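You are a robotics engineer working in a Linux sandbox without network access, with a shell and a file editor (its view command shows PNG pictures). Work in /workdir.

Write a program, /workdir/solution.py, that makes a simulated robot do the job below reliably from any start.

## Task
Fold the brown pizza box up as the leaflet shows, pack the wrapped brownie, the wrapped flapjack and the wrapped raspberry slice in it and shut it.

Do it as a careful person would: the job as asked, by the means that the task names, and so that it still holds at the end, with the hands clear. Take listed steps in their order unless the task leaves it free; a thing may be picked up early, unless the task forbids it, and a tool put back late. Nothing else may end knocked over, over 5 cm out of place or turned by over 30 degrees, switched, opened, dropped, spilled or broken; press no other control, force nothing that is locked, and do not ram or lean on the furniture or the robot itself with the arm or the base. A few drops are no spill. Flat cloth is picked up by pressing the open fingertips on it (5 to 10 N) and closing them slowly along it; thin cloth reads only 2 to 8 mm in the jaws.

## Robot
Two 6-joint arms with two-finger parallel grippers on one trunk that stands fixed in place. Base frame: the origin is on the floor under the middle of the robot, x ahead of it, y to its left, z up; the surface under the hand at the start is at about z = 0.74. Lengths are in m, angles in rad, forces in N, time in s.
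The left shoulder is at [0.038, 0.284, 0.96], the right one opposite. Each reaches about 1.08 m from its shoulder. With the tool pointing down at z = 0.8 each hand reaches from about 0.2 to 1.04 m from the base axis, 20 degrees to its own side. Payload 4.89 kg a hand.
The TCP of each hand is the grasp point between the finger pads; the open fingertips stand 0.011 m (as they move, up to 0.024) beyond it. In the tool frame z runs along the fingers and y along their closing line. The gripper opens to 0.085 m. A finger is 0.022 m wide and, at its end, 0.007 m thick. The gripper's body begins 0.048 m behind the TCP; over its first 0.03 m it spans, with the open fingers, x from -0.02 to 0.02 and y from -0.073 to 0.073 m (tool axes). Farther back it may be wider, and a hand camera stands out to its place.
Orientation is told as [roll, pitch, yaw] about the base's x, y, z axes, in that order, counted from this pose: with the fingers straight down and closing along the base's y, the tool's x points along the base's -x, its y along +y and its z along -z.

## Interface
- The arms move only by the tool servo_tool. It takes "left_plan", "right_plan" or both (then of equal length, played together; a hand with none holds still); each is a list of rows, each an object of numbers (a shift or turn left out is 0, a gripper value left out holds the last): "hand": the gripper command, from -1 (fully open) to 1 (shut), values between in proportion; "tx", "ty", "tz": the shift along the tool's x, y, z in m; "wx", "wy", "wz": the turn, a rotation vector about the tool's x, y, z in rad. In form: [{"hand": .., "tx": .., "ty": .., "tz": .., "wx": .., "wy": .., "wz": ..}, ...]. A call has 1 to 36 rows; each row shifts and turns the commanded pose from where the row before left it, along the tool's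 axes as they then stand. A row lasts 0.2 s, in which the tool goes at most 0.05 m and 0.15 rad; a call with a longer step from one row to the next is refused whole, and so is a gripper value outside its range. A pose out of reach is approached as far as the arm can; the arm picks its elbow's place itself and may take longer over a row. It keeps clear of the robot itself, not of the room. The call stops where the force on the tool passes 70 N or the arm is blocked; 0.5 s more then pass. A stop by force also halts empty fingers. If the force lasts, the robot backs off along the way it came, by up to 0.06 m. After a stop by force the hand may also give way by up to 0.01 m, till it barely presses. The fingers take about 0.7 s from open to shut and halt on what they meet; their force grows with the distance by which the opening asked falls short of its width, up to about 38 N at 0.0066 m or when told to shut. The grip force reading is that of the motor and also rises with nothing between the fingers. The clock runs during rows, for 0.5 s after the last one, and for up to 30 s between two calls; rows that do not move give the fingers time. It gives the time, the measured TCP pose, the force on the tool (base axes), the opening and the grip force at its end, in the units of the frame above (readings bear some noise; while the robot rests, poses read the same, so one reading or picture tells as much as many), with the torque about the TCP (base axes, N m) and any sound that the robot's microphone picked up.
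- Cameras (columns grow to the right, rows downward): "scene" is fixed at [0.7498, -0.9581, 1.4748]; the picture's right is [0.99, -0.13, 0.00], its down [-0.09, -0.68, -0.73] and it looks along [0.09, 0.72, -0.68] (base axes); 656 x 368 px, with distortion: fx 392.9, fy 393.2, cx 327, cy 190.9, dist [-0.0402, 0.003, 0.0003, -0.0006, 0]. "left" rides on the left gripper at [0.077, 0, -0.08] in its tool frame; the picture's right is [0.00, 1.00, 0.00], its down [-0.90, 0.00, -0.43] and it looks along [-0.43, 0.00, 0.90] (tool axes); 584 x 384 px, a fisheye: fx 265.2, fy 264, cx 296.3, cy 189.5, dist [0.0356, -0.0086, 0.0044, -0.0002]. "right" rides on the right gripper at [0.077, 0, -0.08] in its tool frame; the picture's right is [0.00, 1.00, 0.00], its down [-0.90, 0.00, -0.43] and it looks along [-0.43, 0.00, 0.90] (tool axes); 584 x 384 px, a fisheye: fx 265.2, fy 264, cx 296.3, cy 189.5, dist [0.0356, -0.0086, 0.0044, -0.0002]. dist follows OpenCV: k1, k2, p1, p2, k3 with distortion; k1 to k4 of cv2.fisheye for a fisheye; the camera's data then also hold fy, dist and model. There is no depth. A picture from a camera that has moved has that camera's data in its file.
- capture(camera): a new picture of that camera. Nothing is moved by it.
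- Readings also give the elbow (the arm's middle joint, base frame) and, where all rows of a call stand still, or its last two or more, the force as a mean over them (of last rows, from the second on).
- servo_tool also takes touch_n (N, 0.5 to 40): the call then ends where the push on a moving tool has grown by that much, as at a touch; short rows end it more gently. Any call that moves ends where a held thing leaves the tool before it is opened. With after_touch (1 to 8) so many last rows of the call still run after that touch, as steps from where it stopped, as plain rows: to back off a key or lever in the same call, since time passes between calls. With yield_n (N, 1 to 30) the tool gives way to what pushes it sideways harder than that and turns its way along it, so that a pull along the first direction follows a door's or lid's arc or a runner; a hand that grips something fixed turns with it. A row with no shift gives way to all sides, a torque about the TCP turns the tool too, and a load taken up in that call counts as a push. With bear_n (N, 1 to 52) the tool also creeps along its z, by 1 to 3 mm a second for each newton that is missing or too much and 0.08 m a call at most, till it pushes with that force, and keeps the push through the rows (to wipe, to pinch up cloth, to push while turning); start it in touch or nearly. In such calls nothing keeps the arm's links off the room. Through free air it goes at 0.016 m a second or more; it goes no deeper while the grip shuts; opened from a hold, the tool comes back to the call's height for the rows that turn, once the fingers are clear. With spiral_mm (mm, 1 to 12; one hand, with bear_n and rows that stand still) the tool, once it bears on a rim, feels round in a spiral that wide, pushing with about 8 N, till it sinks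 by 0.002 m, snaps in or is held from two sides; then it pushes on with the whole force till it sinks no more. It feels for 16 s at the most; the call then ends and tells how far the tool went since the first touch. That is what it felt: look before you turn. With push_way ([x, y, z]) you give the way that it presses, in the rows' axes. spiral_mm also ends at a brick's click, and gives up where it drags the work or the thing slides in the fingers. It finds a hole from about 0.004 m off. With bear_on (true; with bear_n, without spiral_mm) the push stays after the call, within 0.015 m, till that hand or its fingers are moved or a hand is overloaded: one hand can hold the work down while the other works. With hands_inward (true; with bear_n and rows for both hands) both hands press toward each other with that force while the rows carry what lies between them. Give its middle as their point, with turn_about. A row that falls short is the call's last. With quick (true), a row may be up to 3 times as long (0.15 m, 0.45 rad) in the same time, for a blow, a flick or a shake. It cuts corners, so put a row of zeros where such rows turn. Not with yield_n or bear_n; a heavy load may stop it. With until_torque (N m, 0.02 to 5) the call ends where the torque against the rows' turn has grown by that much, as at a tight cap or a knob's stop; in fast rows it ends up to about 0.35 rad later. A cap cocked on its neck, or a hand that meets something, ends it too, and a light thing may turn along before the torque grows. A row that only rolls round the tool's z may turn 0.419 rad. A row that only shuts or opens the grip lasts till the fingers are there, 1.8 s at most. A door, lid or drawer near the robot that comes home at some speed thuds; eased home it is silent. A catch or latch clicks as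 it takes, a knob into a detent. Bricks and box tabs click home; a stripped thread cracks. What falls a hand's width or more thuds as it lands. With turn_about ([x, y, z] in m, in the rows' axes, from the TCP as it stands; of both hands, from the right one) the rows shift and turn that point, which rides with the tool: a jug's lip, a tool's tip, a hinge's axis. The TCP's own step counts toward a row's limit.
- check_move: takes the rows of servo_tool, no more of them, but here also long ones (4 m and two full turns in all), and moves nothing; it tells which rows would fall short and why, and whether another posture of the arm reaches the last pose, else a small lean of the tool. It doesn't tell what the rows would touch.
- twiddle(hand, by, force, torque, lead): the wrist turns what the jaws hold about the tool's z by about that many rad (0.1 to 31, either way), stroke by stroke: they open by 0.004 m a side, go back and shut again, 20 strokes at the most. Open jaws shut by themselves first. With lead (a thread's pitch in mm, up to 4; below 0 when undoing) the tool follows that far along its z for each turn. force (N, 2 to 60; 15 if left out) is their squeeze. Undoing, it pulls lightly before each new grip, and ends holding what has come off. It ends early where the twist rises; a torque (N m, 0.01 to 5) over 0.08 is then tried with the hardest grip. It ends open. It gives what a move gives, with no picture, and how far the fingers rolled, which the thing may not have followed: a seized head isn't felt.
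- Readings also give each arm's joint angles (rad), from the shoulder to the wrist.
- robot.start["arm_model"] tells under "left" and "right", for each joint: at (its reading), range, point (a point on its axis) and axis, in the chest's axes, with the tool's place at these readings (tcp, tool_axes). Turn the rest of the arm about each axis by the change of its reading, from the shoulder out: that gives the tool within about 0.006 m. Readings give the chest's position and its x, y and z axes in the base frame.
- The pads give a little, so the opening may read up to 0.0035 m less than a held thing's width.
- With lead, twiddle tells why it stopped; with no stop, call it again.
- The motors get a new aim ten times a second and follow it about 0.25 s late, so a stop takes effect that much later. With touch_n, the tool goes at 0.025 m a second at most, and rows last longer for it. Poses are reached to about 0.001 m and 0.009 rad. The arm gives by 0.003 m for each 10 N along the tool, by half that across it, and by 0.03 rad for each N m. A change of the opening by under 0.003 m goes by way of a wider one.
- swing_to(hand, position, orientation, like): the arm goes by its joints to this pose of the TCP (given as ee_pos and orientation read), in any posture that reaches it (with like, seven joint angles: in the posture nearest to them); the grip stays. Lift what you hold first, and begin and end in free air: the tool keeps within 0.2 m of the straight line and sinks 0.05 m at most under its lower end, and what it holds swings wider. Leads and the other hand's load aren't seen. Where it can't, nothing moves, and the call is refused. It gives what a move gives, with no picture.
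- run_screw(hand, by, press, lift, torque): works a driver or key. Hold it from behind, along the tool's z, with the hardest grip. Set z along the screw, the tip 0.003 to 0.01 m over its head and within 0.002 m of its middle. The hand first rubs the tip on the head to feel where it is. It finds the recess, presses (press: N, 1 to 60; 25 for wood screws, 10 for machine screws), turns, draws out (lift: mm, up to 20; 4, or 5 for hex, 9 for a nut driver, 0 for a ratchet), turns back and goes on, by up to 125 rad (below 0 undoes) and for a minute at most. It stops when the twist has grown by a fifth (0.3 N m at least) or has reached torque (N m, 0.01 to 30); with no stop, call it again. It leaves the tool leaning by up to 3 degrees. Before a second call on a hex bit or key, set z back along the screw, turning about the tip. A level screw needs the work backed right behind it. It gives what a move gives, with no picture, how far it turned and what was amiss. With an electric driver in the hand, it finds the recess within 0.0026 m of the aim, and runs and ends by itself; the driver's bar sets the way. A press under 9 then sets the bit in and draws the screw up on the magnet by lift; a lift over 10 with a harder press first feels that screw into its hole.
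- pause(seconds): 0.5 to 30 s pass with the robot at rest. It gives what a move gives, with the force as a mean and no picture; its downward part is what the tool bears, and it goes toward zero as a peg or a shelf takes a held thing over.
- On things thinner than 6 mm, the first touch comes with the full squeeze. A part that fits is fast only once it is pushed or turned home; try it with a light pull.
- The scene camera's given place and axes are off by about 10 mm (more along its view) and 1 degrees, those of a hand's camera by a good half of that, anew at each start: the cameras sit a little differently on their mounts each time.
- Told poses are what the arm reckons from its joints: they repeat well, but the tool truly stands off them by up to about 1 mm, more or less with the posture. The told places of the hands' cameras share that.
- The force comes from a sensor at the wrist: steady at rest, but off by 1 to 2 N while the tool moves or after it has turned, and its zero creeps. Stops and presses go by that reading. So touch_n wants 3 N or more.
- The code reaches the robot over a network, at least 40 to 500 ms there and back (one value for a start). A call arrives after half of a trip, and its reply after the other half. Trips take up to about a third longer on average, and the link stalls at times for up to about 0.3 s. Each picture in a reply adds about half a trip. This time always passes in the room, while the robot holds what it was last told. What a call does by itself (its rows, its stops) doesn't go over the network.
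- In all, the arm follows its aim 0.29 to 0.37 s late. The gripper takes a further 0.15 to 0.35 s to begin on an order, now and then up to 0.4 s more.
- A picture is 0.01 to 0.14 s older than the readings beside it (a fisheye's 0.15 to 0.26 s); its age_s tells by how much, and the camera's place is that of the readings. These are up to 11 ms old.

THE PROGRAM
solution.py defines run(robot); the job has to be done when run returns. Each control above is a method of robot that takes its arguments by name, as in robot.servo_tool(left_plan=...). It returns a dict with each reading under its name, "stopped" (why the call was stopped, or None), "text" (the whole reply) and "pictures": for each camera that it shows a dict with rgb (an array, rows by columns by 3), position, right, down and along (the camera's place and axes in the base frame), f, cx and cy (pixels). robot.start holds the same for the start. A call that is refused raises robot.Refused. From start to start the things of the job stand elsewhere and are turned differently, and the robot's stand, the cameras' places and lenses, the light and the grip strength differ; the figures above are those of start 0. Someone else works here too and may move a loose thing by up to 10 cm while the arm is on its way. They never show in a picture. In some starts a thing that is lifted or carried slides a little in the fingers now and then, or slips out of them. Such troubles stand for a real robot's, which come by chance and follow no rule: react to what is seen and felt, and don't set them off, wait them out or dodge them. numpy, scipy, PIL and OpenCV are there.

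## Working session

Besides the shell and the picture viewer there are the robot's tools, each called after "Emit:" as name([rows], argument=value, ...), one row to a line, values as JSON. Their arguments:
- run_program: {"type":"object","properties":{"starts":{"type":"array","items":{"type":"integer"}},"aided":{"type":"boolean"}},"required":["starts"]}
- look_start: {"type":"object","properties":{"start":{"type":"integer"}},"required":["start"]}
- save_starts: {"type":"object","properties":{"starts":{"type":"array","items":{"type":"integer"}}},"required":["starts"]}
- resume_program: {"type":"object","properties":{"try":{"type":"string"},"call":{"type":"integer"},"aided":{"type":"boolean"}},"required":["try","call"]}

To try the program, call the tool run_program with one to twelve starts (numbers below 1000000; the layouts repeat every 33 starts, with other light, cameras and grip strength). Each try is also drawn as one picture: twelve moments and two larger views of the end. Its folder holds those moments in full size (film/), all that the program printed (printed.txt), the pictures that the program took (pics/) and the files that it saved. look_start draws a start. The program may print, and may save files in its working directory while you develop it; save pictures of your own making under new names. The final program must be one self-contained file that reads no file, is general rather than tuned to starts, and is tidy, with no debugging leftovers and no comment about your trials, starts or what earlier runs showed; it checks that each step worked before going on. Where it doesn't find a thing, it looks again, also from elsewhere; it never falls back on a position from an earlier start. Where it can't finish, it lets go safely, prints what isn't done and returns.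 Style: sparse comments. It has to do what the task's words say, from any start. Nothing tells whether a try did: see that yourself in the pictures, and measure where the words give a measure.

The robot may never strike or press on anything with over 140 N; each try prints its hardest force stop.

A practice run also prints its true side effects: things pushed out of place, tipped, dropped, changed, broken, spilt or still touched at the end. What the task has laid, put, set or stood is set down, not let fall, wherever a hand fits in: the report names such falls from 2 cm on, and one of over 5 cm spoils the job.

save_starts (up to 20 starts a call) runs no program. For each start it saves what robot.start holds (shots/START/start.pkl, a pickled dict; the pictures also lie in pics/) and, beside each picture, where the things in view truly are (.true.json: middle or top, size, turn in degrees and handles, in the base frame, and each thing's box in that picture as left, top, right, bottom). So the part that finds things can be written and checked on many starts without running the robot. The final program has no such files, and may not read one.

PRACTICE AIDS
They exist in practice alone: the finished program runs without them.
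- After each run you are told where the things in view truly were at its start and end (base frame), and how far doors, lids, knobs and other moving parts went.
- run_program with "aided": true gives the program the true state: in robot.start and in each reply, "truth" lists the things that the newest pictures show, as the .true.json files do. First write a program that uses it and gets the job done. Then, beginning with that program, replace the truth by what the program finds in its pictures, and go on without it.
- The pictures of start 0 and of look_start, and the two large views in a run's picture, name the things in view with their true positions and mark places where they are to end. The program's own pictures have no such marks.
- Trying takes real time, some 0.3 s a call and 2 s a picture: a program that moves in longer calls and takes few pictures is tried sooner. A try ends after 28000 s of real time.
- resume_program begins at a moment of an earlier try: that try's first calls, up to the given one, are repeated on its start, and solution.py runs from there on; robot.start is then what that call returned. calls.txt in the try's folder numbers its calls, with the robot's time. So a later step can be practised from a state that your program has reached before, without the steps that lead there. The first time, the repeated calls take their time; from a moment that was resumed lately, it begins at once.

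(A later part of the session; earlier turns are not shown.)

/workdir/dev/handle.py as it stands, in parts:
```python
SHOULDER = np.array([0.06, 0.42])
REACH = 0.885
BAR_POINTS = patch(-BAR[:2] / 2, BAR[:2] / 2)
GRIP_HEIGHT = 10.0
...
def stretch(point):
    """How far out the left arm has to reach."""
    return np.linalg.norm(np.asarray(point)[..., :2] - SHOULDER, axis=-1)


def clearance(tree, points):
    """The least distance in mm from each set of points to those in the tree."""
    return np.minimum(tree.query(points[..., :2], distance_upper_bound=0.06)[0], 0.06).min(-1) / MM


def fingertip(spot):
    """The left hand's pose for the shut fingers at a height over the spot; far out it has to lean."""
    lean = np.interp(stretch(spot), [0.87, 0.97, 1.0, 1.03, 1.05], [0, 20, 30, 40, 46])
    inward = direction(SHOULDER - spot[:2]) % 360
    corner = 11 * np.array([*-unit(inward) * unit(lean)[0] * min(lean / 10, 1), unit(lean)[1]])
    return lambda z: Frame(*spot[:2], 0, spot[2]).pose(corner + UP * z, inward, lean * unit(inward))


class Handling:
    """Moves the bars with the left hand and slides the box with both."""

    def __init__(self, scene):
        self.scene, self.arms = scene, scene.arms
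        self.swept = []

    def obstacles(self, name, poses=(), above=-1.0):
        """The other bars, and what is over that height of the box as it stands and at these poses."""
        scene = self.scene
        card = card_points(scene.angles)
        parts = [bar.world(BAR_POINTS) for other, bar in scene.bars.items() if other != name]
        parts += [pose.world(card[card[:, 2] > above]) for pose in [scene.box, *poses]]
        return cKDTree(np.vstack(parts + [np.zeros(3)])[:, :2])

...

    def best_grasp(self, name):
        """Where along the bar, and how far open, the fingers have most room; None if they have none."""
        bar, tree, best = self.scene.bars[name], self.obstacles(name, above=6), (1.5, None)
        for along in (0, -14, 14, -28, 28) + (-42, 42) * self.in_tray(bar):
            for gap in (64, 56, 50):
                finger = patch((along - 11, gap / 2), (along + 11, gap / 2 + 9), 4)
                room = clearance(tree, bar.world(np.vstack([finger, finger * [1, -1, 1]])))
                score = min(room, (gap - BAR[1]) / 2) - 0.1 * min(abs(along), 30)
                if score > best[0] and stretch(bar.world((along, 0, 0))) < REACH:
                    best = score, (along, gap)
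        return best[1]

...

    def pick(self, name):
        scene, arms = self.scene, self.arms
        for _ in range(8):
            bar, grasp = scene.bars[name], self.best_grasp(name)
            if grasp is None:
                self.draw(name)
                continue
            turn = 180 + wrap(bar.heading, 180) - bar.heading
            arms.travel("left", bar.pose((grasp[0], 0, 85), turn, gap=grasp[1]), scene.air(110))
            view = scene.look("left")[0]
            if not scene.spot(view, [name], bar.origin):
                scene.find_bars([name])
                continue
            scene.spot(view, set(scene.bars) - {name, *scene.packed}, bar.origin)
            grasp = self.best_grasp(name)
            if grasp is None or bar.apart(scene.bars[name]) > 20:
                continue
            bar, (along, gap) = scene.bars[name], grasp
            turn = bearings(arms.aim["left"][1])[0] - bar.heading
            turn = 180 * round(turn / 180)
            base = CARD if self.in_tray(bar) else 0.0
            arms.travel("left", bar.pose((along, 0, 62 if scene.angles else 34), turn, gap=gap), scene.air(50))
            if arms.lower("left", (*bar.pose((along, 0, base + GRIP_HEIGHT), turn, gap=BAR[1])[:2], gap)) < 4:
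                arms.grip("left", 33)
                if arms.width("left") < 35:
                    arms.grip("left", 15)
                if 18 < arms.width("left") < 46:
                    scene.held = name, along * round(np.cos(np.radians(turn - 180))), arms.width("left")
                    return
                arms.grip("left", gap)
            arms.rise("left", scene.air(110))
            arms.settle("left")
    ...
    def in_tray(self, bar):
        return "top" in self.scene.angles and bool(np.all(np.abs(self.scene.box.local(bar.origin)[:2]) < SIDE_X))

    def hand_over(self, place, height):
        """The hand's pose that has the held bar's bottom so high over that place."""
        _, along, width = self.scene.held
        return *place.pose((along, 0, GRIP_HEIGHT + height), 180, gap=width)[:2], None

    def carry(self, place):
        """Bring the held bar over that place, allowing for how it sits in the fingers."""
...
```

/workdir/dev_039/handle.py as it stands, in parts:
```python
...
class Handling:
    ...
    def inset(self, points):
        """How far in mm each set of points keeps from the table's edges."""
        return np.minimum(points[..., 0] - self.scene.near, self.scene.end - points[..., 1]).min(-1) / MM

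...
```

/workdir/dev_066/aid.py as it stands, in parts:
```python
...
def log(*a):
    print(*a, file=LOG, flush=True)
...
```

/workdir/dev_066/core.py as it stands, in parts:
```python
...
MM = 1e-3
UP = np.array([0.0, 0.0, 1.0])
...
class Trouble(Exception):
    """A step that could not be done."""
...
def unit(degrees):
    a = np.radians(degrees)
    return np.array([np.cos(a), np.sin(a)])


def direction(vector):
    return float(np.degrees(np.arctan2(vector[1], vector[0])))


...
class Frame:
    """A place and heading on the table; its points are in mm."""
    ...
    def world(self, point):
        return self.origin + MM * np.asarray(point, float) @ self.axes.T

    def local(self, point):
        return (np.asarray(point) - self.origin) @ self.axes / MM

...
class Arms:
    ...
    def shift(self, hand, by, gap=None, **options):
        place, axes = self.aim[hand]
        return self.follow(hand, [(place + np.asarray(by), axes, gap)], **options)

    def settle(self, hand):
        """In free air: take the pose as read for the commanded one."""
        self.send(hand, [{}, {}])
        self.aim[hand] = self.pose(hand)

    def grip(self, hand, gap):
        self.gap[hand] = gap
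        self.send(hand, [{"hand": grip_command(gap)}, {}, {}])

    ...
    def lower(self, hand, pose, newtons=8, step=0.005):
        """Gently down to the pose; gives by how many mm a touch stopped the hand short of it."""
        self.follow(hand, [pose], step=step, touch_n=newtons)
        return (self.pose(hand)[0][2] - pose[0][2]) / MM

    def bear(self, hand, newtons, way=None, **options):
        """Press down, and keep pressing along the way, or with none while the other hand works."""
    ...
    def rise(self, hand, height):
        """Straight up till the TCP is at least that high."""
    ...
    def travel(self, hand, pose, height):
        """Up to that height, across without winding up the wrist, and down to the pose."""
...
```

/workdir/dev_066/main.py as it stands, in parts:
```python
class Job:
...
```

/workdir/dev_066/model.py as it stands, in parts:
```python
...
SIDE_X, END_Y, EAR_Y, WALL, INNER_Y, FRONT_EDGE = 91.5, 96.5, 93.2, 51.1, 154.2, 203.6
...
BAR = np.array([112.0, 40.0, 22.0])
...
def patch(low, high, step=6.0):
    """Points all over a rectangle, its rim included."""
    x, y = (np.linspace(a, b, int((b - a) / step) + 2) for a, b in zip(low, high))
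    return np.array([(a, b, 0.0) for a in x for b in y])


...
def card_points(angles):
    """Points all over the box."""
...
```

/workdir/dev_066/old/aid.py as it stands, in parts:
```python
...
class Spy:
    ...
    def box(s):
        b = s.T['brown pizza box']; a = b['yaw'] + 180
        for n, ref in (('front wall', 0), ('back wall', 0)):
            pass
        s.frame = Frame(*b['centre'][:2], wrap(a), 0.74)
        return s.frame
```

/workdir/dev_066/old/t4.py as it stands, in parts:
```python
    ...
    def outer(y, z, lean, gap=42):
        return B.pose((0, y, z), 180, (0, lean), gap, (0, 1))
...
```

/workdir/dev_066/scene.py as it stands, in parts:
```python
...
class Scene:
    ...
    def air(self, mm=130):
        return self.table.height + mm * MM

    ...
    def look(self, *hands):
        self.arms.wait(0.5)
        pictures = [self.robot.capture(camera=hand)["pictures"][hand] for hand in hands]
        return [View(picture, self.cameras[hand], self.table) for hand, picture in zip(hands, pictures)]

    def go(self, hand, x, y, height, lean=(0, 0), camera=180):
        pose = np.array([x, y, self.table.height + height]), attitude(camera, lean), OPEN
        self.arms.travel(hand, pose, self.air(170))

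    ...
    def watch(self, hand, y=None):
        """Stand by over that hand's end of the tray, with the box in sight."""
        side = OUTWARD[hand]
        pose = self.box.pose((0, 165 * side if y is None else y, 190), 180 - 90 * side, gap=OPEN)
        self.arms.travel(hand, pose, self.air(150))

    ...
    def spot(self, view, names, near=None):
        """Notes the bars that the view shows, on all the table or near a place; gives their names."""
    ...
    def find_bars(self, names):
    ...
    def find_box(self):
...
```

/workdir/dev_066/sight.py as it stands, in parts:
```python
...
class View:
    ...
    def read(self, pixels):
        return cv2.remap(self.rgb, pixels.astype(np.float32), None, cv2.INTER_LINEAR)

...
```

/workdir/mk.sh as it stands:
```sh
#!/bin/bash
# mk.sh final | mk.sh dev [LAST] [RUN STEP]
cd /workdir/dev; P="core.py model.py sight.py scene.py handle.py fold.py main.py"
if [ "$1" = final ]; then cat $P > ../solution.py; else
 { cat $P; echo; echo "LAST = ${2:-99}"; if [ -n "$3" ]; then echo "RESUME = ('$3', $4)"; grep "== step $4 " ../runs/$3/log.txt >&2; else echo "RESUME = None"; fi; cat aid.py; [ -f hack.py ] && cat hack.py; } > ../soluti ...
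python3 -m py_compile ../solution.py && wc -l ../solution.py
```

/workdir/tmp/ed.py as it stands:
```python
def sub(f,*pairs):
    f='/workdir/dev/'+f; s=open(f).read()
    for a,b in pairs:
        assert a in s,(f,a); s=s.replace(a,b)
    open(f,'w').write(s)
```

```bash
cd /workdir && cp dev_066/handle.py dev/handle.py && cd tmp && python3 - <<'EOF'
from ed import sub
s=open('/workdir/dev/handle.py').read()
a=s.index('    def best_grasp(self'); b=s.index('    def pick(self')
new='''    def prop(self, bar):
        """How far along the bar a wall stands under it; None if none does."""
        card = card_points(self.scene.angles)
        tops = bar.local(self.scene.box.world(card[card[:, 2] > WALL - 10]))
        under = tops[np.all(np.abs(tops[:, :2]) < BAR[:2] / 2 - 6, 1), 0]
        return np.median(under) if len(under) else None

    def best_grasp(self, name):
        """Where along the bar, and how far open, the fingers have most room; None if they have none."""
        bar, tree = self.scene.bars[name], self.obstacles(name, above=6)
        if self.prop(bar) is not None:
            return None
        inside = self.in_tray(bar)
        best = -np.inf if inside else 1.5, None
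        for along in (0, -14, 14, -28, 28) + (-42, 42) * inside:
            for gap in (64, 56, 50) + (47,) * inside:
                finger = patch((along - 11, gap / 2), (along + 11, gap / 2 + 9), 4)
                room = clearance(tree, bar.world(np.vstack([finger, finger * [1, -1, 1]])))
                score = min(room, (gap - BAR[1]) / 2) - (0.02 if inside else 0.1) * min(abs(along), 30)
                if score > best[0] and stretch(bar.world((along, 0, 0))) < REACH:
                    best = score, (along, gap)
        return best[1]

    def draw(self, name):
        """Press on a bar and slide it to where it can be gripped; gives that place."""
        scene, arms = self.scene, self.arms
        bar, tree = scene.bars[name], self.obstacles(name)
        points, best = bar.world(BAR_POINTS), (-np.inf, None)
        for bearing in range(0, 360, 10):
            steps = np.outer(np.arange(0.01, 0.36, 0.01), [*unit(bearing), 0])
            moved = points + steps[:, None]
            room = np.minimum(clearance(tree, moved), scene.table.inset(moved).min(-1))
            tight = np.cumsum(np.maximum(10 - room, 0))
            beyond = np.maximum(stretch(bar.origin + steps) - REACH + 0.03, 0) / MM
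            score = np.minimum(room, 25) - 0.5 * tight - beyond - 0.06 * np.linalg.norm(steps, axis=1) / MM
            if score.max() > best[0]:
                best = score.max(), steps[score.argmax()]
        spots = bar.world([(-30, 0, BAR[2]), (0, 0, BAR[2]), (30, 0, BAR[2])])
        pose = fingertip(spots[np.argmin(stretch(spots) if stretch(bar.origin) > 1.0 else [1, 0, 1])])
        arms.travel("left", pose(45 if scene.angles else 25), scene.air(110))
        if abs(arms.lower("left", pose(-10), 6) - 10) < 8:
            place, axes = arms.aim["left"]
            arms.bear("left", 10, [(place, axes, None)] * 3 + [(place + best[1], axes, None)], step=0.01)
        return bar.origin + best[1]

    def unprop(self, name):
        """Push the raised end of a bar back over the wall that it leans on; gives about where it will lie."""
        scene, arms, bar = self.scene, self.arms, self.scene.bars[name]
        wall = self.prop(bar)
        end = np.copysign(85, wall)
        pose = fingertip(bar.world((end, 0, WALL + 7)))
        arms.travel("left", pose(30), scene.air(135))
        if arms.lower("left", pose(0), 5) < 4:
            arms.shift("left", MM * (wall - 1.1 * end) * bar.axes[:, 0], step=0.01, touch_n=8)
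        return bar.world((-end / 2, 0, 0))

    def loosen(self, name):
        """Move a bar that cannot be gripped as it lies, and find it again."""
        scene, arms = self.scene, self.arms
        place = self.draw(name) if self.prop(scene.bars[name]) is None else self.unprop(name)
        arms.rise("left", scene.air(110))
        arms.settle("left")
        scene.go("left", *place[:2] - [0.03, 0], 0.2, (-12, 0))
        if not scene.spot(scene.look("left")[0], [name]):
            scene.find_bars([name])

'''
open('/workdir/dev/handle.py','w').write(s[:a]+new+s[b:])
sub('handle.py',
('''class Handling:
''','''def fingertip(spot):
    """The left hand's pose for the shut fingers at a height over the spot; far out it has to lean."""
    lean = np.interp(stretch(spot), [0.87, 0.97, 1.0, 1.03, 1.05], [0, 20, 30, 40, 46])
    inward = direction(SHOULDER - spot[:2]) % 360
    corner = 11 * np.array([*-unit(inward) * unit(lean)[0] * min(lean / 10, 1), unit(lean)[1]])
    return lambda z: Frame(*spot[:2], 0, spot[2]).pose(corner + UP * z, inward, lean * unit(inward))


class Handling:
'''),
('''                self.draw(name)
                continue''','''                self.loosen(name)
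                continue'''))
EOF
cd /workdir && cat > dev/hack.py <<'EOF'
run0 = run
def run(robot):
    global RESUME, LAST
    RESUME, LAST = ('y2026', 15), 16
    pick, arrange, state, attempt = Handling.pick, Handling.arrange, {'first': True}, Job.let_go
    def pick2(self, name):
        if state.pop('first', 0):
            raise Trouble('HACK not seen')
        state['n'] = state.get('n', 0) + 1
        if state['n'] > 2: raise RuntimeError('enough')
        pick(self, name)
    Handling.pick = pick2
    Handling.arrange = lambda self, y: None if 'first' in state else arrange(self, y)
    run0(robot)
EOF
./mk.sh dev; ls runs/y2026 runs/x2026; grep -n "def in_tray" -A2 dev/handle.py
```

```text
1598 ../solution.py
runs/x2026:
step15.pkl

runs/y2026:
step15.pkl
147:    def in_tray(self, bar):
148-        return "top" in self.scene.angles and bool(np.all(np.abs(self.scene.box.local(bar.origin)[:2]) < SIDE_X))
149-
```

Emit:
resume_program(try="runs/057_start2026", call=458, aided=true)

```text
start 2026: the program ran to its end; ended at 909 s after 82 calls; force stops 0; side effects: none; picture: runs/070_start2026/film.png
truly, at the start (base frame, m): brown pizza box middle [0.77, -0.15, 0.741], turned 174.0 degrees; wrapped brownie middle [0.662, 0.227, 0.751], turned -92.0 degrees; brown pizza box inside top [0.77, -0.152, 0.743], turned 174.0 degrees; wrapped flapjack middle [0.823, 0.178, 0.751], turned -174.0 degrees; wrapped raspberry slice middle [1.022, 0.149, 0.751], turned 116.0 degrees; brown pizza box right side middle [0.654, -0.137, 0.741], turned to 0.0 degrees (shut 90.0, open 0.0); brown pizza box right back ear middle [0.64, -0.258, 0.741], turned to 0.0 degrees (shut 90.0, open 0.0); brown pizza box right front ear middle [0.668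, -0.016, 0.741], turned to -0.0 degrees (shut 90.0, open 0.0); brown pizza box right lid wing middle [0.637, -0.38, 0.741], turned to 0.0 degrees (shut 90.0, open 0.0); brown pizza box back wall middle [0.757, -0.272, 0.741], turned to -0.0 degrees (shut 90.0, open 0.0); brown pizza box front wall middle [0.784, -0.029, 0.741], turned to -0.0 degrees (shut 90.0, open 0.0); brown pizza box lid middle [0.744, -0.388, 0.741], turned to 0.0 degrees (shut 90.0, open 0.0); brown pizza box wall top middle [0.787, 0.0, 0.741], turned to -0.0 degrees (shut 90.0, open 0.0); brown pizza box inner wall middle [0.79, 0.028, 0.741], turned to 0.0 degrees (shut 90.0, open 0.0)
truly, at the end (base frame, m): brown pizza box middle [0.745, -0.009, 0.741], turned 179.0 degrees; wrapped brownie middle [0.745, 0.043, 0.754], turned 180.0 degrees; brown pizza box inside top [0.745, -0.011, 0.743], turned 179.0 degrees; wrapped flapjack middle [0.743, -0.01, 0.754], turned -180.0 degrees; wrapped raspberry slice middle [0.75, -0.067, 0.754], turned 179.0 degrees; brown pizza box right lid wing middle [0.656, -0.251, 0.762], turned to 92.8 degrees (shut 90.0, open 0.0); brown pizza box lid flap middle [0.741, -0.353, 0.758], turned to 51.5 degrees (shut 90.0, open 0.0); brown pizza box lid middle [0.742, -0.249, 0.742], turned to -0.0 degrees (shut 90.0, open 0.0); brown pizza box right back ear middle [0.68, -0.102, 0.767], turned to 90.1 degrees (shut 90.0, open 0.0); brown pizza box right front ear middle [0.683, 0.085, 0.767], turned to 89.6 degrees (shut 90.0, open 0.0); brown pizza box left lid wing middle [0.828, -0.253, 0.762], turned to 93.4 degrees (shut 90.0, open 0.0); brown pizza box wall top middle [0.746, 0.084, 0.792], turned to 93.0 degrees (shut 90.0, open 0.0); brown pizza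 box back wall middle [0.743, -0.132, 0.742], turned to 0.0 degrees (shut 90.0, open 0.0); brown pizza box front wall middle [0.746, 0.087, 0.767], turned to 89.5 degrees (shut 90.0, open 0.0); brown pizza box inner wall middle [0.746, 0.08, 0.767], turned to 86.2 degrees (shut 90.0, open 0.0)
truly, parts that move: brown pizza box right side turns from 90 (shut) to 0 (open) degrees: 0 at the start, 0 to 89.6 on the way, 89.6 at the end; brown pizza box right back ear turns from 90 (shut) to 0 (open) degrees: 0 at the start, 0 to 90.1 on the way, 90.1 at the end; brown pizza box right front ear turns from 90 (shut) to 0 (open) degrees: -0 at the start, -0 to 89.6 on the way, 89.6 at the end; brown pizza box right lid wing turns from 90 (shut) to 0 (open) degrees: 0 at the start, 0 to 92.8 on the way, 92.8 at the end; brown pizza box back wall turns from 90 (shut) to 0 (open) degrees: -0 at the start, -0 to -0 on the way, 0 at the end; brown pizza box front wall turns from 90 (shut) to 0 (open) degrees: -0 at the start, -0 to 89.5 on the way, 89.5 at the end; brown pizza box lid turns from 90 (shut) to 0 (open) degrees: 0 at the start, 0 to 0 on the way, -0 at the end; brown pizza box wall top turns from 90 (shut) to 0 (open) degrees: -0 at the start, -0 to 93 on the way, 93 at the end
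Could not pack the raspberry slice yet: HACK not seen.
Not done: raise the lid, bend the lid over, shut the lid.
```

```bash
cd /workdir; cat $(ls -d runs/070*)/log.txt | cut -c1-170 | sed -n 29,90p
```

```text
#490 844s loosen.unprop.travel L(170.0,-74.8,91.4) F(2,-3,0) w0
#491 846s loosen.unprop.lower L(170.2,-74.7,62.0) F(1,-1,0) w0
#492 850s loosen.unprop.shift L(93.2,-69.2,61.3) F(0,1,-0) w0 rasp=(776,-64,754)179/t0
#493 850s loosen.rise.shift L(93.5,-69.1,86.3) F(-0,1,-1) w0
#494 851s pick.loosen.settle L(93.3,-68.8,86.9) F(-0,0,-0) w0
#495 854s loosen.go.travel L(5.9,-61.9,189.8) F(-1,3,-2) w85
#496 854s loosen.go.travel L(5.3,-60.7,188.3) F(-1,2,-1) w85
#498 856s pick.loosen.look p498_l
   bar rasp [777. -63.] -0 err [1.4 0.5] 0.6
#499 858s pick2.pick.travel L(34.5,-53.9,83.7) F(-2,3,0) w47
#500 859s pick2.pick.travel L(35.1,-55.4,85.3) F(-2,3,-1) w47
#502 860s pick2.pick.look p502_l
   bar rasp [778. -63.] -0 err [2.2 0.7] 0.7
#503 861s pick2.pick.travel L(35.4,-54.8,63.0) F(-3,3,-1) w47
#504 862s pick2.pick.travel L(35.3,-54.8,61.9) F(-2,2,-1) w47
#505 865s pick2.pick.lower L(36.2,-55.1,18.8) F(-1,0,2) w47 stop 10 (left hand): the force on the tool changed by as much as was asked;
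#506 866s pick.rise.shift L(36.0,-54.9,86.5) F(0,-0,-1) w47
#507 867s pick2.pick.settle L(35.9,-55.0,87.0) F(0,1,-1) w47
#508 869s pick2.pick.travel L(36.2,-54.4,85.1) F(-0,0,0) w47
#510 870s pick2.pick.look p510_l
   bar rasp [778. -63.] -0 err [1.6 0.5] 0.8
#511 871s pick2.pick.travel L(35.1,-54.2,63.0) F(-1,1,1) w47
#512 872s pick2.pick.travel L(34.9,-55.1,61.6) F(-1,1,0) w47
#513 875s pick2.pick.lower L(35.1,-54.8,17.7) F(-1,-0,7) w47
#514 877s pick2.pick.grip L(35.6,-54.7,17.8) F(-0,-2,9) w40 flap=(743,-11,757)-179/t11 rasp=(777,-63,754)179/t0
#515 878s pack.carry.travel L(0.0,-58.7,82.1) F(-0,0,-1) w40 flap=(743,-10,754)-180/t0 rasp=(741,-67,818)179/t1
#516 879s pack.carry.travel L(0.0,-58.8,83.4) F(0,0,-1) w40 rasp=(741,-67,820)179/t1
#518 880s pack.carry.look p518_l
#519 882s pack.carry.travel L(8.1,-58.9,83.3) F(0,-0,-0) w40 rasp=(749,-68,819)179/t1
#521 883s pack.carry.look p521_l
#523 884s pack.check.look p523_l
#524 884s pack.check.look p524_r
   fit n2 (744.6,-7.7)-0.9 q0.87 s0.25 err [0.6 1.3] 0.1
#525 886s pack.carry.travel L(7.5,-58.9,83.0) F(0,0,-1) w40 rasp=(750,-67,819)178/t1
#527 887s pack.carry.look p527_l
#528 891s pack.set_down.lower L(8.3,-59.2,17.9) F(-0,-1,1) w40 box=(745,-9,741)-1/t0 rasp=(750,-67,754)178/t0 stop 15 (left hand): the force on the tool changed by as muc
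#529 892s pack.set_down.grip L(8.3,-59.2,18.7) F(-0,-1,0) w46 rasp=(750,-67,754)179/t0
#530 893s set_down.rise.shift L(7.9,-58.9,87.8) F(0,-1,-1) w46
#531 894s pack.set_down.settle L(7.9,-58.9,87.9) F(-0,-1,-1) w46
#532 896s pack.travel L(-0.5,-58.9,130.3) F(0,-1,0) w85
#534 897s pack.look p534_l
   bar rasp [752. -67.] -1 err [1.6 0.1] -0.4
== step 16 raise the lid () call 534 real 109
!! Not done: raise the lid, bend the lid over, shut the lid.
#535 898s let_go.rise.shift L(-0.4,-58.8,188.9) F(1,-0,-0) w85
#536 900s let_go.settle L(-0.4,-58.8,188.9) F(0,-1,-0) w85
#537 901s let_go.settle R(1.2,-200.7,189.5) F(-0,-2,2) w85
#538 904s go.travel L(-252.5,362.7,269.3) F(0,-1,1) w85
#539 905s go.travel L(-250.3,364.0,269.5) F(0,-1,-0) w85
#540 909s go.travel R(-239.1,-356.6,268.8) F(-0,2,-1) w85
END {'box': '(745,-9,741)-1/t0', 'brow': '(745,43,754)180/t0', 'flap': '(743,-10,754)-180/t0', 'rasp': '(750,-67,754)179/t0', 'LBE': '90', 'RBE': '90', 'BW': '0', 'LS': '
```

```bash
cd /workdir && cat > dev/hack.py <<'EOF'
run0 = run
def run(robot):
    global RESUME, LAST
    RESUME, LAST = ('y2026', 15), 16
    state = {'first': True}
    def work(self, first=0):
        sc, h, arms = self.scene, self.handling, self.arms
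        sc.find_box(); sc.find_bars(['raspberry slice'])
        Job.attempt(self, 'pack slice', None, h.pack, 'raspberry slice')
        for y, heading in ((118, 70), (72, 75)):
            log('=== staging', y)
            sc.packed.remove('brownie'); h.pick('brownie')
            place = Frame(*sc.box.world((0, y, 0))[:2], sc.box.heading + heading - 180 * 0, sc.table.height)
            h.carry(place)
            arms.lower('left', h.hand_over(place, 54), 4); arms.grip('left', 60); sc.held = None
            arms.rise('left', sc.air(200)); arms.settle('left')
            log('=== staged')
            sc.find_box(); sc.find_bars(['brownie'])
            if not Job.attempt(self, 'pack brownie', 0.0, h.pack, 'brownie'): break
    Job.work = work
    run0(robot)
EOF
./mk.sh dev
```

```text
1605 ../solution.py
```

Emit:
resume_program(try="runs/057_start2026", call=458, aided=true)

```text
start 2026: the program crashed; ended at 1005 s after 159 calls; force stops 0; side effects: none; picture: runs/071_start2026/film.png
truly, at the start (base frame, m): brown pizza box middle [0.77, -0.15, 0.741], turned 174.0 degrees; wrapped brownie middle [0.662, 0.227, 0.751], turned -92.0 degrees; brown pizza box inside top [0.77, -0.152, 0.743], turned 174.0 degrees; wrapped flapjack middle [0.823, 0.178, 0.751], turned -174.0 degrees; wrapped raspberry slice middle [1.022, 0.149, 0.751], turned 116.0 degrees; brown pizza box right side middle [0.654, -0.137, 0.741], turned to 0.0 degrees (shut 90.0, open 0.0); brown pizza box right back ear middle [0.64, -0.258, 0.741], turned to 0.0 degrees (shut 90.0, open 0.0); brown pizza box right front ear middle [0.668, -0.016, 0.741], turned to -0.0 degrees (shut 90.0, open 0.0); brown pizza box right lid wing middle [0.637, -0.38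, 0.741], turned to 0.0 degrees (shut 90.0, open 0.0); brown pizza box back wall middle [0.757, -0.272, 0.741], turned to -0.0 degrees (shut 90.0, open 0.0); brown pizza box front wall middle [0.784, -0.029, 0.741], turned to -0.0 degrees (shut 90.0, open 0.0); brown pizza box lid middle [0.744, -0.388, 0.741], turned to 0.0 degrees (shut 90.0, open 0.0); brown pizza box wall top middle [0.787, 0.0, 0.741], turned to -0.0 degrees (shut 90.0, open 0.0); brown pizza box inner wall middle [0.79, 0.028, 0.741], turned to 0.0 degrees (shut 90.0, open 0.0)
truly, at the end (base frame, m): brown pizza box middle [0.744, -0.005, 0.741], turned 180.0 degrees; wrapped brownie middle [0.745, 0.049, 0.754], turned 180.0 degrees; brown pizza box inside top [0.744, -0.006, 0.743], turned 180.0 degrees; wrapped flapjack middle [0.743, -0.003, 0.754], turned -179.0 degrees; wrapped raspberry slice middle [0.742, -0.062, 0.754], turned 179.0 degrees; brown pizza box wall top middle [0.745, 0.089, 0.792], turned to 92.7 degrees (shut 90.0, open 0.0); brown pizza box right front ear middle [0.683, 0.089, 0.767], turned to 89.6 degrees (shut 90.0, open 0.0); brown pizza box inner wall middle [0.745, 0.085, 0.767], turned to 86.5 degrees (shut 90.0, open 0.0); brown pizza box front wall middle [0.745, 0.092, 0.767], turned to 89.5 degrees (shut 90.0, open 0.0); brown pizza box right side middle [0.653, -0.004, 0.767], turned to 89.6 degrees (shut 90.0, open 0.0); brown pizza box left side middle [0.836, -0.005, 0.767], turned to 89.5 degrees (shut 90.0, open 0.0); brown pizza box right back ear middle [0.68, -0.097, 0.767], turned to 90.0 degrees (shut 90.0, open 0.0); brown pizza box left back ear middle [0.807, -0.098, 0.767], turned to 89.7 degrees (shut 90.0, open 0.0); brown pizza box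 right lid wing middle [0.656, -0.247, 0.762], turned to 92.8 degrees (shut 90.0, open 0.0); brown pizza box lid middle [0.742, -0.244, 0.741], turned to -0.0 degrees (shut 90.0, open 0.0); brown pizza box left lid wing middle [0.828, -0.248, 0.762], turned to 93.3 degrees (shut 90.0, open 0.0)
truly, parts that move: brown pizza box right side turns from 90 (shut) to 0 (open) degrees: 0 at the start, 0 to 89.6 on the way, 89.6 at the end; brown pizza box right back ear turns from 90 (shut) to 0 (open) degrees: 0 at the start, 0 to 90.1 on the way, 90 at the end; brown pizza box right front ear turns from 90 (shut) to 0 (open) degrees: -0 at the start, -0 to 89.6 on the way, 89.6 at the end; brown pizza box right lid wing turns from 90 (shut) to 0 (open) degrees: 0 at the start, 0 to 92.8 on the way, 92.8 at the end; brown pizza box back wall turns from 90 (shut) to 0 (open) degrees: -0 at the start, -0 to -0 on the way, 0 at the end; brown pizza box front wall turns from 90 (shut) to 0 (open) degrees: -0 at the start, -0 to 89.5 on the way, 89.5 at the end; brown pizza box lid turns from 90 (shut) to 0 (open) degrees: 0 at the start, 0 to 0 on the way, -0 at the end; brown pizza box wall top turns from 90 (shut) to 0 (open) degrees: -0 at the start, -0 to 93 on the way, 92.7 at the end
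Traceback (most recent call last):
  File "solution.py", line 1605, in run
    run0(robot)
    ~~~~^^^^^^^
  File "solution.py", line 1582, in run
    try: job.work(first)
         ~~~~~~~~^^^^^^^
  File "solution.py", line 1596, in work
    sc.packed.remove('brownie'); h.pick('brownie')
                                 ~~~~~~^^^^^^^^^^^
  File "solution.py", line 906, in pick
    raise Trouble(f"the {name} could not be picked up")
<run_path>.Trouble: the brownie could not be picked up
```

```bash
cd /workdir && cp sol_066.py solution.py; sed -n '/=== staging/,$p' $(ls -d runs/071*)/log.txt | grep -v "overlook\|park.go\|watch\|settle" | cut -c1-170 | head -130
```

```text
=== staging 118
#561 935s pick.travel L(4.0,47.0,84.4) F(0,-0,0) w49
#563 936s pick.look p563_l
   bar brow [746.  42.] -0 err [ 0.8 -0.6] -0.2
#564 938s pick.travel L(1.0,50.8,62.0) F(-0,0,0) w47
#565 941s pick.lower L(1.4,50.3,24.4) F(0,1,2) w47 box=(745,-9,741)-1/t0 flap=(743,-6,754)-179/t0 rasp=(742,-66,754)179/t0 stop 10 (left hand): the force on the tool chan
#566 942s pick.rise.shift L(0.7,50.4,87.3) F(0,1,-1) w47
#568 944s pick.travel L(1.0,50.0,85.1) F(0,0,-1) w47
#570 945s pick.look p570_l
   bar brow [746.  43.] 1 err [ 1.5 -0.2] 0.5
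#571 947s pick.travel L(1.5,50.9,62.0) F(-0,0,1) w47
#572 950s pick.lower L(2.1,50.1,24.2) F(-0,1,0) w47 box=(745,-8,741)-1/t0 brow=(745,44,754)180/t0 stop 10 (left hand): the force on the tool changed by as much as was ask
#573 951s pick.rise.shift L(1.8,50.9,86.9) F(0,0,-1) w47 flap=(743,-7,754)-179/t0
#575 953s pick.travel L(1.6,50.6,85.7) F(-0,0,-0) w47
#577 954s pick.look p577_l
   bar brow [746.  43.] 0 err [ 0.8 -0.5] 0.5
#578 956s pick.travel L(-0.2,51.4,61.9) F(-0,-0,-0) w47
#579 958s pick.lower L(1.0,51.1,24.3) F(-1,0,1) w47 flap=(743,-6,754)-179/t0 stop 10 (left hand): the force on the tool changed by as much as was asked;
#580 959s pick.rise.shift L(0.1,51.2,87.3) F(0,-1,-2) w47 box=(744,-7,741)0/t0 brow=(745,45,754)180/t0 flap=(743,-5,754)-179/t0 rasp=(742,-65,754)179/t0
#582 962s pick.travel L(0.5,51.3,85.5) F(-0,-0,0) w47
#584 963s pick.look p584_l
   bar brow [746.  44.] 1 err [ 0.9 -0.6] 0.6
#585 964s pick.travel L(0.6,52.2,62.3) F(-0,-0,0) w47
#586 967s pick.lower L(1.2,51.7,24.5) F(1,1,1) w47 stop 10 (left hand): the force on the tool changed by as much as was asked;
#587 968s pick.rise.shift L(1.2,52.6,87.4) F(1,-1,-1) w47
#589 970s pick.travel L(0.6,52.2,84.4) F(0,-0,0) w47
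#591 971s pick.look p591_l
   bar brow [746.  45.] 0 err [0.8 0.2] 0.4
#592 973s pick.travel L(0.2,52.4,61.9) F(-0,-1,0) w47
#593 976s pick.lower L(0.8,52.1,24.4) F(1,-0,0) w47 brow=(745,46,754)180/t0 rasp=(742,-64,754)179/t0 stop 10 (left hand): the force on the tool changed by as much as was 
#594 976s pick.rise.shift L(0.3,53.0,87.7) F(0,0,-1) w47 brow=(744,46,754)180/t0
#596 979s pick.travel L(1.1,52.8,85.3) F(0,1,0) w47
#598 980s pick.look p598_l
   bar brow [746.  45.] 0 err [ 1.8 -0.6] 0.4
#599 982s pick.travel L(0.5,52.8,61.6) F(0,1,1) w47
#600 984s pick.lower L(1.3,52.6,24.2) F(0,0,0) w47 box=(744,-6,741)0/t0 brow=(745,47,754)180/t0 flap=(743,-4,754)-179/t0 stop 10 (left hand): the force on the tool change
#601 985s pick.rise.shift L(1.0,53.0,87.2) F(0,-0,-2) w47
#603 988s pick.travel L(0.6,53.1,85.1) F(-0,-0,0) w47
#605 989s pick.look p605_l
   bar brow [746.  46.] 0 err [ 1.  -0.8] 0.3
#606 990s pick.travel L(1.2,53.8,62.0) F(-1,-0,-1) w47
#607 993s pick.lower L(1.8,53.3,24.1) F(0,2,1) w47 box=(744,-5,741)0/t0 brow=(744,48,754)180/t0 rasp=(742,-63,754)179/t0 stop 10 (left hand): the force on the tool change
#608 994s pick.rise.shift L(0.5,53.7,87.0) F(1,0,-1) w47
#610 996s pick.travel L(1.5,54.6,85.5) F(1,-0,0) w47
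#611 997s pick.travel L(0.9,53.3,85.2) F(1,-0,0) w47
#613 998s pick.look p613_l
   bar brow [746.  48.] 1 err [ 1.8 -0.3] 0.6
#614 1000s pick.travel L(-41.6,54.1,62.2) F(1,-1,1) w47
#615 1003s pick.lower L(-41.4,54.1,18.9) F(-0,1,1) w47 brow=(745,49,754)180/t0 flap=(743,-3,754)-179/t0 rasp=(742,-62,754)179/t0 stop 10 (left hand): the force on the too
#616 1004s pick.rise.shift L(-41.7,54.1,88.3) F(0,0,-1) w47
Traceback (most recent call last):
  File "solution.py", line 1582, in run
    try: job.work(first)
         ~~~~~~~~^^^^^^^
  File "solution.py", line 1596, in work
    sc.packed.remove('brownie'); h.pick('brownie')
                                 ~~~~~~^^^^^^^^^^^
  File "solution.py", line 906, in pick
    raise Trouble(f"the {name} could not be picked up")
<run_path>.Trouble: the brownie could not be picked up
```

```bash
cd /workdir && cmp solution.py sol_066.py && echo "solution.py is the verified build"; diff dev_066/handle.py dev/handle.py | grep -c '^[<>]'
```

```text
solution.py is the verified build
56
```

```bash
cd /workdir && cat > dev/hack.py <<'EOF'
run0 = run
def run(robot):
    global RESUME, LAST
    RESUME, LAST = ('y2026', 15), 16
    def work(self, first=0):
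        sc, h, arms, name = self.scene, self.handling, self.arms, 'raspberry slice'
        sc.find_box(); sc.find_bars([name]); sc.watch('right', -200)
        log('=== staging')
        h.pick(name)
        place = Frame(*sc.box.world((0, 120, 0))[:2], sc.box.heading - 70, sc.table.height)
        h.carry(place)
        arms.lower('left', h.hand_over(place, 54), 4); arms.grip('left', 60); sc.held = None
        arms.rise('left', sc.air(200)); arms.settle('left')
        log('=== staged')
        sc.find_box(); sc.find_bars([name])
        Job.attempt(self, 'pack slice', 0.0, h.pack, name)
    Job.work = work
    run0(robot)
EOF
./mk.sh dev
```

```text
1602 ../solution.py
```

Emit:
resume_program(try="runs/057_start2026", call=458, aided=true)

```text
start 2026: the program crashed; ended at 915 s after 85 calls; force stops 0; side effects: none; picture: runs/072_start2026/film.png
truly, at the start (base frame, m): brown pizza box middle [0.77, -0.15, 0.741], turned 174.0 degrees; wrapped brownie middle [0.662, 0.227, 0.751], turned -92.0 degrees; brown pizza box inside top [0.77, -0.152, 0.743], turned 174.0 degrees; wrapped flapjack middle [0.823, 0.178, 0.751], turned -174.0 degrees; wrapped raspberry slice middle [1.022, 0.149, 0.751], turned 116.0 degrees; brown pizza box right side middle [0.654, -0.137, 0.741], turned to 0.0 degrees (shut 90.0, open 0.0); brown pizza box right back ear middle [0.64, -0.258, 0.741], turned to 0.0 degrees (shut 90.0, open 0.0); brown pizza box right front ear middle [0.668, -0.016, 0.741], turned to -0.0 degrees (shut 90.0, open 0.0); brown pizza box right lid wing middle [0.637, -0.38, 0.741], turned to 0.0 degrees (shut 90.0, open 0.0); brown pizza box back wall middle [0.757, -0.272, 0.741], turned to -0.0 degrees (shut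 90.0, open 0.0); brown pizza box front wall middle [0.784, -0.029, 0.741], turned to -0.0 degrees (shut 90.0, open 0.0); brown pizza box lid middle [0.744, -0.388, 0.741], turned to 0.0 degrees (shut 90.0, open 0.0); brown pizza box wall top middle [0.787, 0.0, 0.741], turned to -0.0 degrees (shut 90.0, open 0.0); brown pizza box inner wall middle [0.79, 0.028, 0.741], turned to 0.0 degrees (shut 90.0, open 0.0)
truly, at the end (base frame, m): brown pizza box middle [0.746, -0.01, 0.741], turned 180.0 degrees; wrapped brownie middle [0.746, 0.042, 0.754], turned 180.0 degrees; brown pizza box inside top [0.746, -0.011, 0.743], turned 180.0 degrees; wrapped flapjack middle [0.744, -0.009, 0.754], turned -179.0 degrees; wrapped raspberry slice middle [0.778, -0.064, 0.754], turned 180.0 degrees; brown pizza box left back ear middle [0.807, -0.105, 0.766], turned to 86.0 degrees (shut 90.0, open 0.0); brown pizza box left side middle [0.836, -0.01, 0.767], turned to 91.5 degrees (shut 90.0, open 0.0); brown pizza box back wall middle [0.745, -0.132, 0.742], turned to 0.1 degrees (shut 90.0, open 0.0); brown pizza box right back ear middle [0.682, -0.102, 0.767], turned to 90.1 degrees (shut 90.0, open 0.0); brown pizza box right side middle [0.654, -0.009, 0.767], turned to 89.6 degrees (shut 90.0, open 0.0); brown pizza box wall top middle [0.746, 0.084, 0.792], turned to 92.9 degrees (shut 90.0, open 0.0); brown pizza box inner wall middle [0.746, 0.08, 0.767], turned to 86.3 degrees (shut 90.0, open 0.0); brown pizza box front wall middle [0.746, 0.087, 0.767], turned to 89.5 degrees (shut 90.0, open 0.0); brown pizza box right front ear middle [0.684, 0.084, 0.767], turned to 89.6 degrees (shut 90.0, open 0.0); brown pizza box right lid wing middle [0.658, -0.252, 0.762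], turned to 92.8 degrees (shut 90.0, open 0.0); brown pizza box lid middle [0.744, -0.249, 0.742], turned to -0.1 degrees (shut 90.0, open 0.0)
truly, parts that move: brown pizza box right side turns from 90 (shut) to 0 (open) degrees: 0 at the start, 0 to 89.6 on the way, 89.6 at the end; brown pizza box right back ear turns from 90 (shut) to 0 (open) degrees: 0 at the start, 0 to 90.1 on the way, 90.1 at the end; brown pizza box right front ear turns from 90 (shut) to 0 (open) degrees: -0 at the start, -0 to 89.6 on the way, 89.6 at the end; brown pizza box right lid wing turns from 90 (shut) to 0 (open) degrees: 0 at the start, 0 to 92.8 on the way, 92.8 at the end; brown pizza box back wall turns from 90 (shut) to 0 (open) degrees: -0 at the start, -0 to 0.1 on the way, 0.1 at the end; brown pizza box front wall turns from 90 (shut) to 0 (open) degrees: -0 at the start, -0 to 89.5 on the way, 89.5 at the end; brown pizza box lid turns from 90 (shut) to 0 (open) degrees: 0 at the start, -0.1 to 0 on the way, -0.1 at the end; brown pizza box wall top turns from 90 (shut) to 0 (open) degrees: -0 at the start, -0 to 93 on the way, 92.9 at the end
Traceback (most recent call last):
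  File "solution.py", line 1602, in run
    run0(robot)
    ~~~~^^^^^^^
  File "solution.py", line 1582, in run
    try: job.work(first)
         ~~~~~~~~^^^^^^^
  File "solution.py", line 1593, in work
    h.pick(name)
    ~~~~~~^^^^^^
  File "solution.py", line 906, in pick
    raise Trouble(f"the {name} could not be picked up")
<run_path>.Trouble: the raspberry slice could not be picked up
```

```bash
cd /workdir && cp sol_066.py solution.py; sed -n '/=== staging/,$p' $(ls -d runs/072*)/log.txt | grep -v "overlook\|park.go\|watch\|settle" | cut -c1-170 | head -120
```

```text
=== staging
#485 839s loosen.unprop.travel L(170.3,-74.4,94.0) F(2,-3,1) w0
#486 840s loosen.unprop.travel L(169.8,-75.5,92.1) F(2,-2,0) w0
#487 842s loosen.unprop.lower L(170.1,-75.3,62.4) F(0,-0,0) w0
#488 845s loosen.unprop.shift L(92.9,-69.8,62.6) F(-0,-1,-0) w0 rasp=(776,-63,754)179/t0
#489 846s loosen.rise.shift L(93.0,-69.7,87.4) F(-0,-0,-0) w0
#491 849s loosen.go.travel L(5.8,-60.8,188.3) F(-1,2,-1) w85
#492 850s loosen.go.travel L(5.8,-60.7,189.5) F(-2,2,-1) w85
#494 851s pick.loosen.look p494_l
   bar rasp [777. -63.] -0 err [ 1.3 -0.2] 0.7
#495 854s pick.travel L(34.9,-54.2,85.1) F(-2,2,-1) w56
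#497 855s pick.look p497_l
   bar rasp [778. -63.] -0 err [ 1.9 -0.2] 0.9
#498 856s pick.travel L(35.6,-55.0,62.3) F(-2,3,-1) w56
#499 859s pick.lower L(36.1,-55.5,36.8) F(-1,-1,2) w56 box=(745,-10,741)0/t0 brow=(746,42,754)180/t0 flap=(744,-9,754)-179/t0 rasp=(778,-64,754)180/t0 LBE=89 LS=92 stop 8
#500 860s pick.rise.shift L(35.8,-55.2,89.0) F(-0,-1,-1) w56 box=(746,-10,741)0/t0
#502 862s pick.travel L(35.0,-55.0,85.2) F(1,-1,-0) w56
#504 863s pick.look p504_l
   bar rasp [779. -63.] 0 err [1.2 0.8] 0.0
#505 865s pick.travel L(36.7,-54.3,62.2) F(0,-1,0) w56
#506 867s pick.lower L(37.0,-54.9,36.5) F(1,0,-1) w56 LBE=86 stop 8 (left hand): the force on the tool changed by as much as was asked; 
#507 868s pick.rise.shift L(36.9,-54.8,90.2) F(1,-0,-1) w56
#509 870s pick.travel L(36.6,-54.9,84.7) F(-0,-0,-0) w56
#511 872s pick.look p511_l
   bar rasp [779. -63.] 0 err [1.4 0.7] 0.0
#512 874s pick.travel L(36.6,-55.0,62.1) F(0,-0,-1) w47
#513 876s pick.lower L(36.9,-54.3,18.4) F(0,-1,1) w47 stop 10 (left hand): the force on the tool changed by as much as was asked;
#514 878s pick.rise.shift L(36.7,-54.4,88.3) F(0,-1,1) w47
#516 880s pick.travel L(36.6,-54.5,84.9) F(1,1,-0) w47
#518 881s pick.look p518_l
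   bar rasp [779. -63.] 0 err [1.3 0.6] 0.1
#519 882s pick.travel L(36.4,-54.2,62.2) F(-0,-1,1) w47
#520 885s pick.lower L(36.5,-54.5,18.5) F(0,1,1) w47 stop 10 (left hand): the force on the tool changed by as much as was asked;
#521 886s pick.rise.shift L(36.6,-54.3,87.9) F(0,0,-1) w47
#523 889s pick.travel L(36.3,-54.3,85.4) F(1,0,-0) w47
#525 890s pick.look p525_l
   bar rasp [779. -63.] 0 err [1.1 0.7] 0.1
#526 891s pick.travel L(36.7,-54.3,62.1) F(0,0,-0) w47
#527 894s pick.lower L(36.6,-54.6,18.4) F(1,0,0) w47 stop 10 (left hand): the force on the tool changed by as much as was asked;
#528 895s pick.rise.shift L(36.2,-54.4,87.2) F(1,-0,-1) w47
#530 898s pick.travel L(36.2,-54.4,85.2) F(0,0,-1) w47
#532 899s pick.look p532_l
   bar rasp [779. -63.] 0 err [1.1 0.7] 0.0
#533 900s pick.travel L(36.1,-54.5,62.7) F(1,-0,-1) w47
#534 903s pick.lower L(36.5,-54.7,18.4) F(-1,0,1) w47 stop 10 (left hand): the force on the tool changed by as much as was asked;
#535 904s pick.rise.shift L(36.8,-53.7,88.1) F(-0,1,0) w47
#537 907s pick.travel L(36.1,-54.8,84.9) F(-1,-0,1) w47
#539 908s pick.look p539_l
   bar rasp [779. -63.] 0 err [1.5 0.7] 0.1
#540 909s pick.travel L(36.2,-54.7,62.3) F(-1,1,1) w47
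#541 912s pick.lower L(36.6,-55.2,18.4) F(-0,0,2) w47 stop 10 (left hand): the force on the tool changed by as much as was asked;
#542 914s pick.rise.shift L(36.4,-54.8,88.2) F(-1,-0,-0) w47
Traceback (most recent call last):
  File "solution.py", line 1582, in run
    try: job.work(first)
         ~~~~~~~~^^^^^^^
  File "solution.py", line 1593, in work
    h.pick(name)
    ~~~~~~^^^^^^
  File "solution.py", line 906, in pick
    raise Trouble(f"the {name} could not be picked up")
<run_path>.Trouble: the raspberry slice could not be picked up
```

```bash
cd /workdir/tmp && python3 - <<'EOF'
from ed import sub
sub('handle.py',
('''            for gap in (64, 56, 50) + (47,) * inside:
''','''            middle = bar.world((along, 0, 0))
            off = abs(self.scene.box.local(middle)[0] if inside else along)
            for gap in (64, 56, 50) + (47,) * inside:
'''),
('''- (0.02 if inside else 0.1) * min(abs(along), 30)
                if score > best[0] and stretch(bar.world((along, 0, 0))) < REACH:''','''- 0.1 * off
                if score > best[0] and stretch(middle) < REACH:'''),
('''            if arms.lower("left", (*bar.pose((along, 0, base + GRIP_HEIGHT), turn, gap=BAR[1])[:2], gap)) < 4:
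''','''            short = arms.lower("left", (*bar.pose((along, 0, base + GRIP_HEIGHT), turn, gap=BAR[1])[:2], gap))
            if short < 4 + base:
'''))
EOF
cd /workdir && ./mk.sh dev
```

```text
1605 ../solution.py
```

Emit:
resume_program(try="runs/057_start2026", call=458, aided=true)

```text
start 2026: the program ran to its end; ended at 992 s after 131 calls; force stops 0; side effects: none; picture: runs/073_start2026/film.png
truly, at the start (base frame, m): brown pizza box middle [0.77, -0.15, 0.741], turned 174.0 degrees; wrapped brownie middle [0.662, 0.227, 0.751], turned -92.0 degrees; brown pizza box inside top [0.77, -0.152, 0.743], turned 174.0 degrees; wrapped flapjack middle [0.823, 0.178, 0.751], turned -174.0 degrees; wrapped raspberry slice middle [1.022, 0.149, 0.751], turned 116.0 degrees; brown pizza box right side middle [0.654, -0.137, 0.741], turned to 0.0 degrees (shut 90.0, open 0.0); brown pizza box right back ear middle [0.64, -0.258, 0.741], turned to 0.0 degrees (shut 90.0, open 0.0); brown pizza box right front ear middle [0.668, -0.016, 0.741], turned to -0.0 degrees (shut 90.0, open 0.0); brown pizza box right lid wing middle [0.637, -0.38, 0.741], turned to 0.0 degrees (shut 90.0, open 0.0); brown pizza box back wall middle [0.757, -0.272, 0.741], turned to -0.0 degrees (shut 90.0, open 0.0); brown pizza box front wall middle [0.784, -0.029, 0.741], turned to -0.0 degrees (shut 90.0, open 0.0); brown pizza box lid middle [0.744, -0.388, 0.741], turned to 0.0 degrees (shut 90.0, open 0.0); brown pizza box wall top middle [0.787, 0.0, 0.741], turned to -0.0 degrees (shut 90.0, open 0.0); brown pizza box inner wall middle [0.79, 0.028, 0.741], turned to 0.0 degrees (shut 90.0, open 0.0)
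truly, at the end (base frame, m): brown pizza box middle [0.745, -0.01, 0.741], turned 179.0 degrees; wrapped brownie middle [0.745, 0.042, 0.754], turned 180.0 degrees; brown pizza box inside top [0.745, -0.011, 0.743], turned 179.0 degrees; wrapped flapjack middle [0.743, -0.01, 0.754], turned -180.0 degrees; wrapped raspberry slice middle [0.743, -0.067, 0.754], turned 179.0 degrees; brown pizza box right back ear middle [0.68, -0.102, 0.767], turned to 90.1 degrees (shut 90.0, open 0.0); brown pizza box left back ear middle [0.807, -0.104, 0.767], turned to 89.8 degrees (shut 90.0, open 0.0); brown pizza box back wall middle [0.743, -0.132, 0.741], turned to 0.0 degrees (shut 90.0, open 0.0); brown pizza box right side middle [0.653, -0.008, 0.767], turned to 89.6 degrees (shut 90.0, open 0.0); brown pizza box left side middle [0.836, -0.011, 0.767], turned to 89.5 degrees (shut 90.0, open 0.0); brown pizza box wall top middle [0.746, 0.084, 0.792], turned to 92.9 degrees (shut 90.0, open 0.0); brown pizza box inner wall middle [0.746, 0.08, 0.767], turned to 86.2 degrees (shut 90.0, open 0.0); brown pizza box front wall middle [0.746, 0.087, 0.767], turned to 89.5 degrees (shut 90.0, open 0.0); brown pizza box right front ear middle [0.683, 0.085, 0.767], turned to 89.6 degrees (shut 90.0, open 0.0); brown pizza box right lid wing middle [0.656, -0.251, 0.762], turned to 92.8 degrees (shut 90.0, open 0.0); brown pizza box lid middle [0.742, -0.249, 0.742], turned to -0.0 degrees (shut 90.0, open 0.0)
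truly, parts that move: brown pizza box right side turns from 90 (shut) to 0 (open) degrees: 0 at the start, 0 to 89.6 on the way, 89.6 at the end; brown pizza box right back ear turns from 90 (shut) to 0 (open) degrees: 0 at the start, 0 to 90.1 on the way, 90.1 at the end; brown pizza box right front ear turns from 90 (shut) to 0 (open) degrees: -0 at the start, -0 to 89.6 on the way, 89.6 at the end; brown pizza box right lid wing turns from 90 (shut) to 0 (open) degrees: 0 at the start, 0 to 92.8 on the way, 92.8 at the end; brown pizza box back wall turns from 90 (shut) to 0 (open) degrees: -0 at the start, -0 to -0 on the way, 0 at the end; brown pizza box front wall turns from 90 (shut) to 0 (open) degrees: -0 at the start, -0 to 89.5 on the way, 89.5 at the end; brown pizza box lid turns from 90 (shut) to 0 (open) degrees: 0 at the start, 0 to 0 on the way, -0 at the end; brown pizza box wall top turns from 90 (shut) to 0 (open) degrees: -0 at the start, -0 to 93 on the way, 92.9 at the end
```

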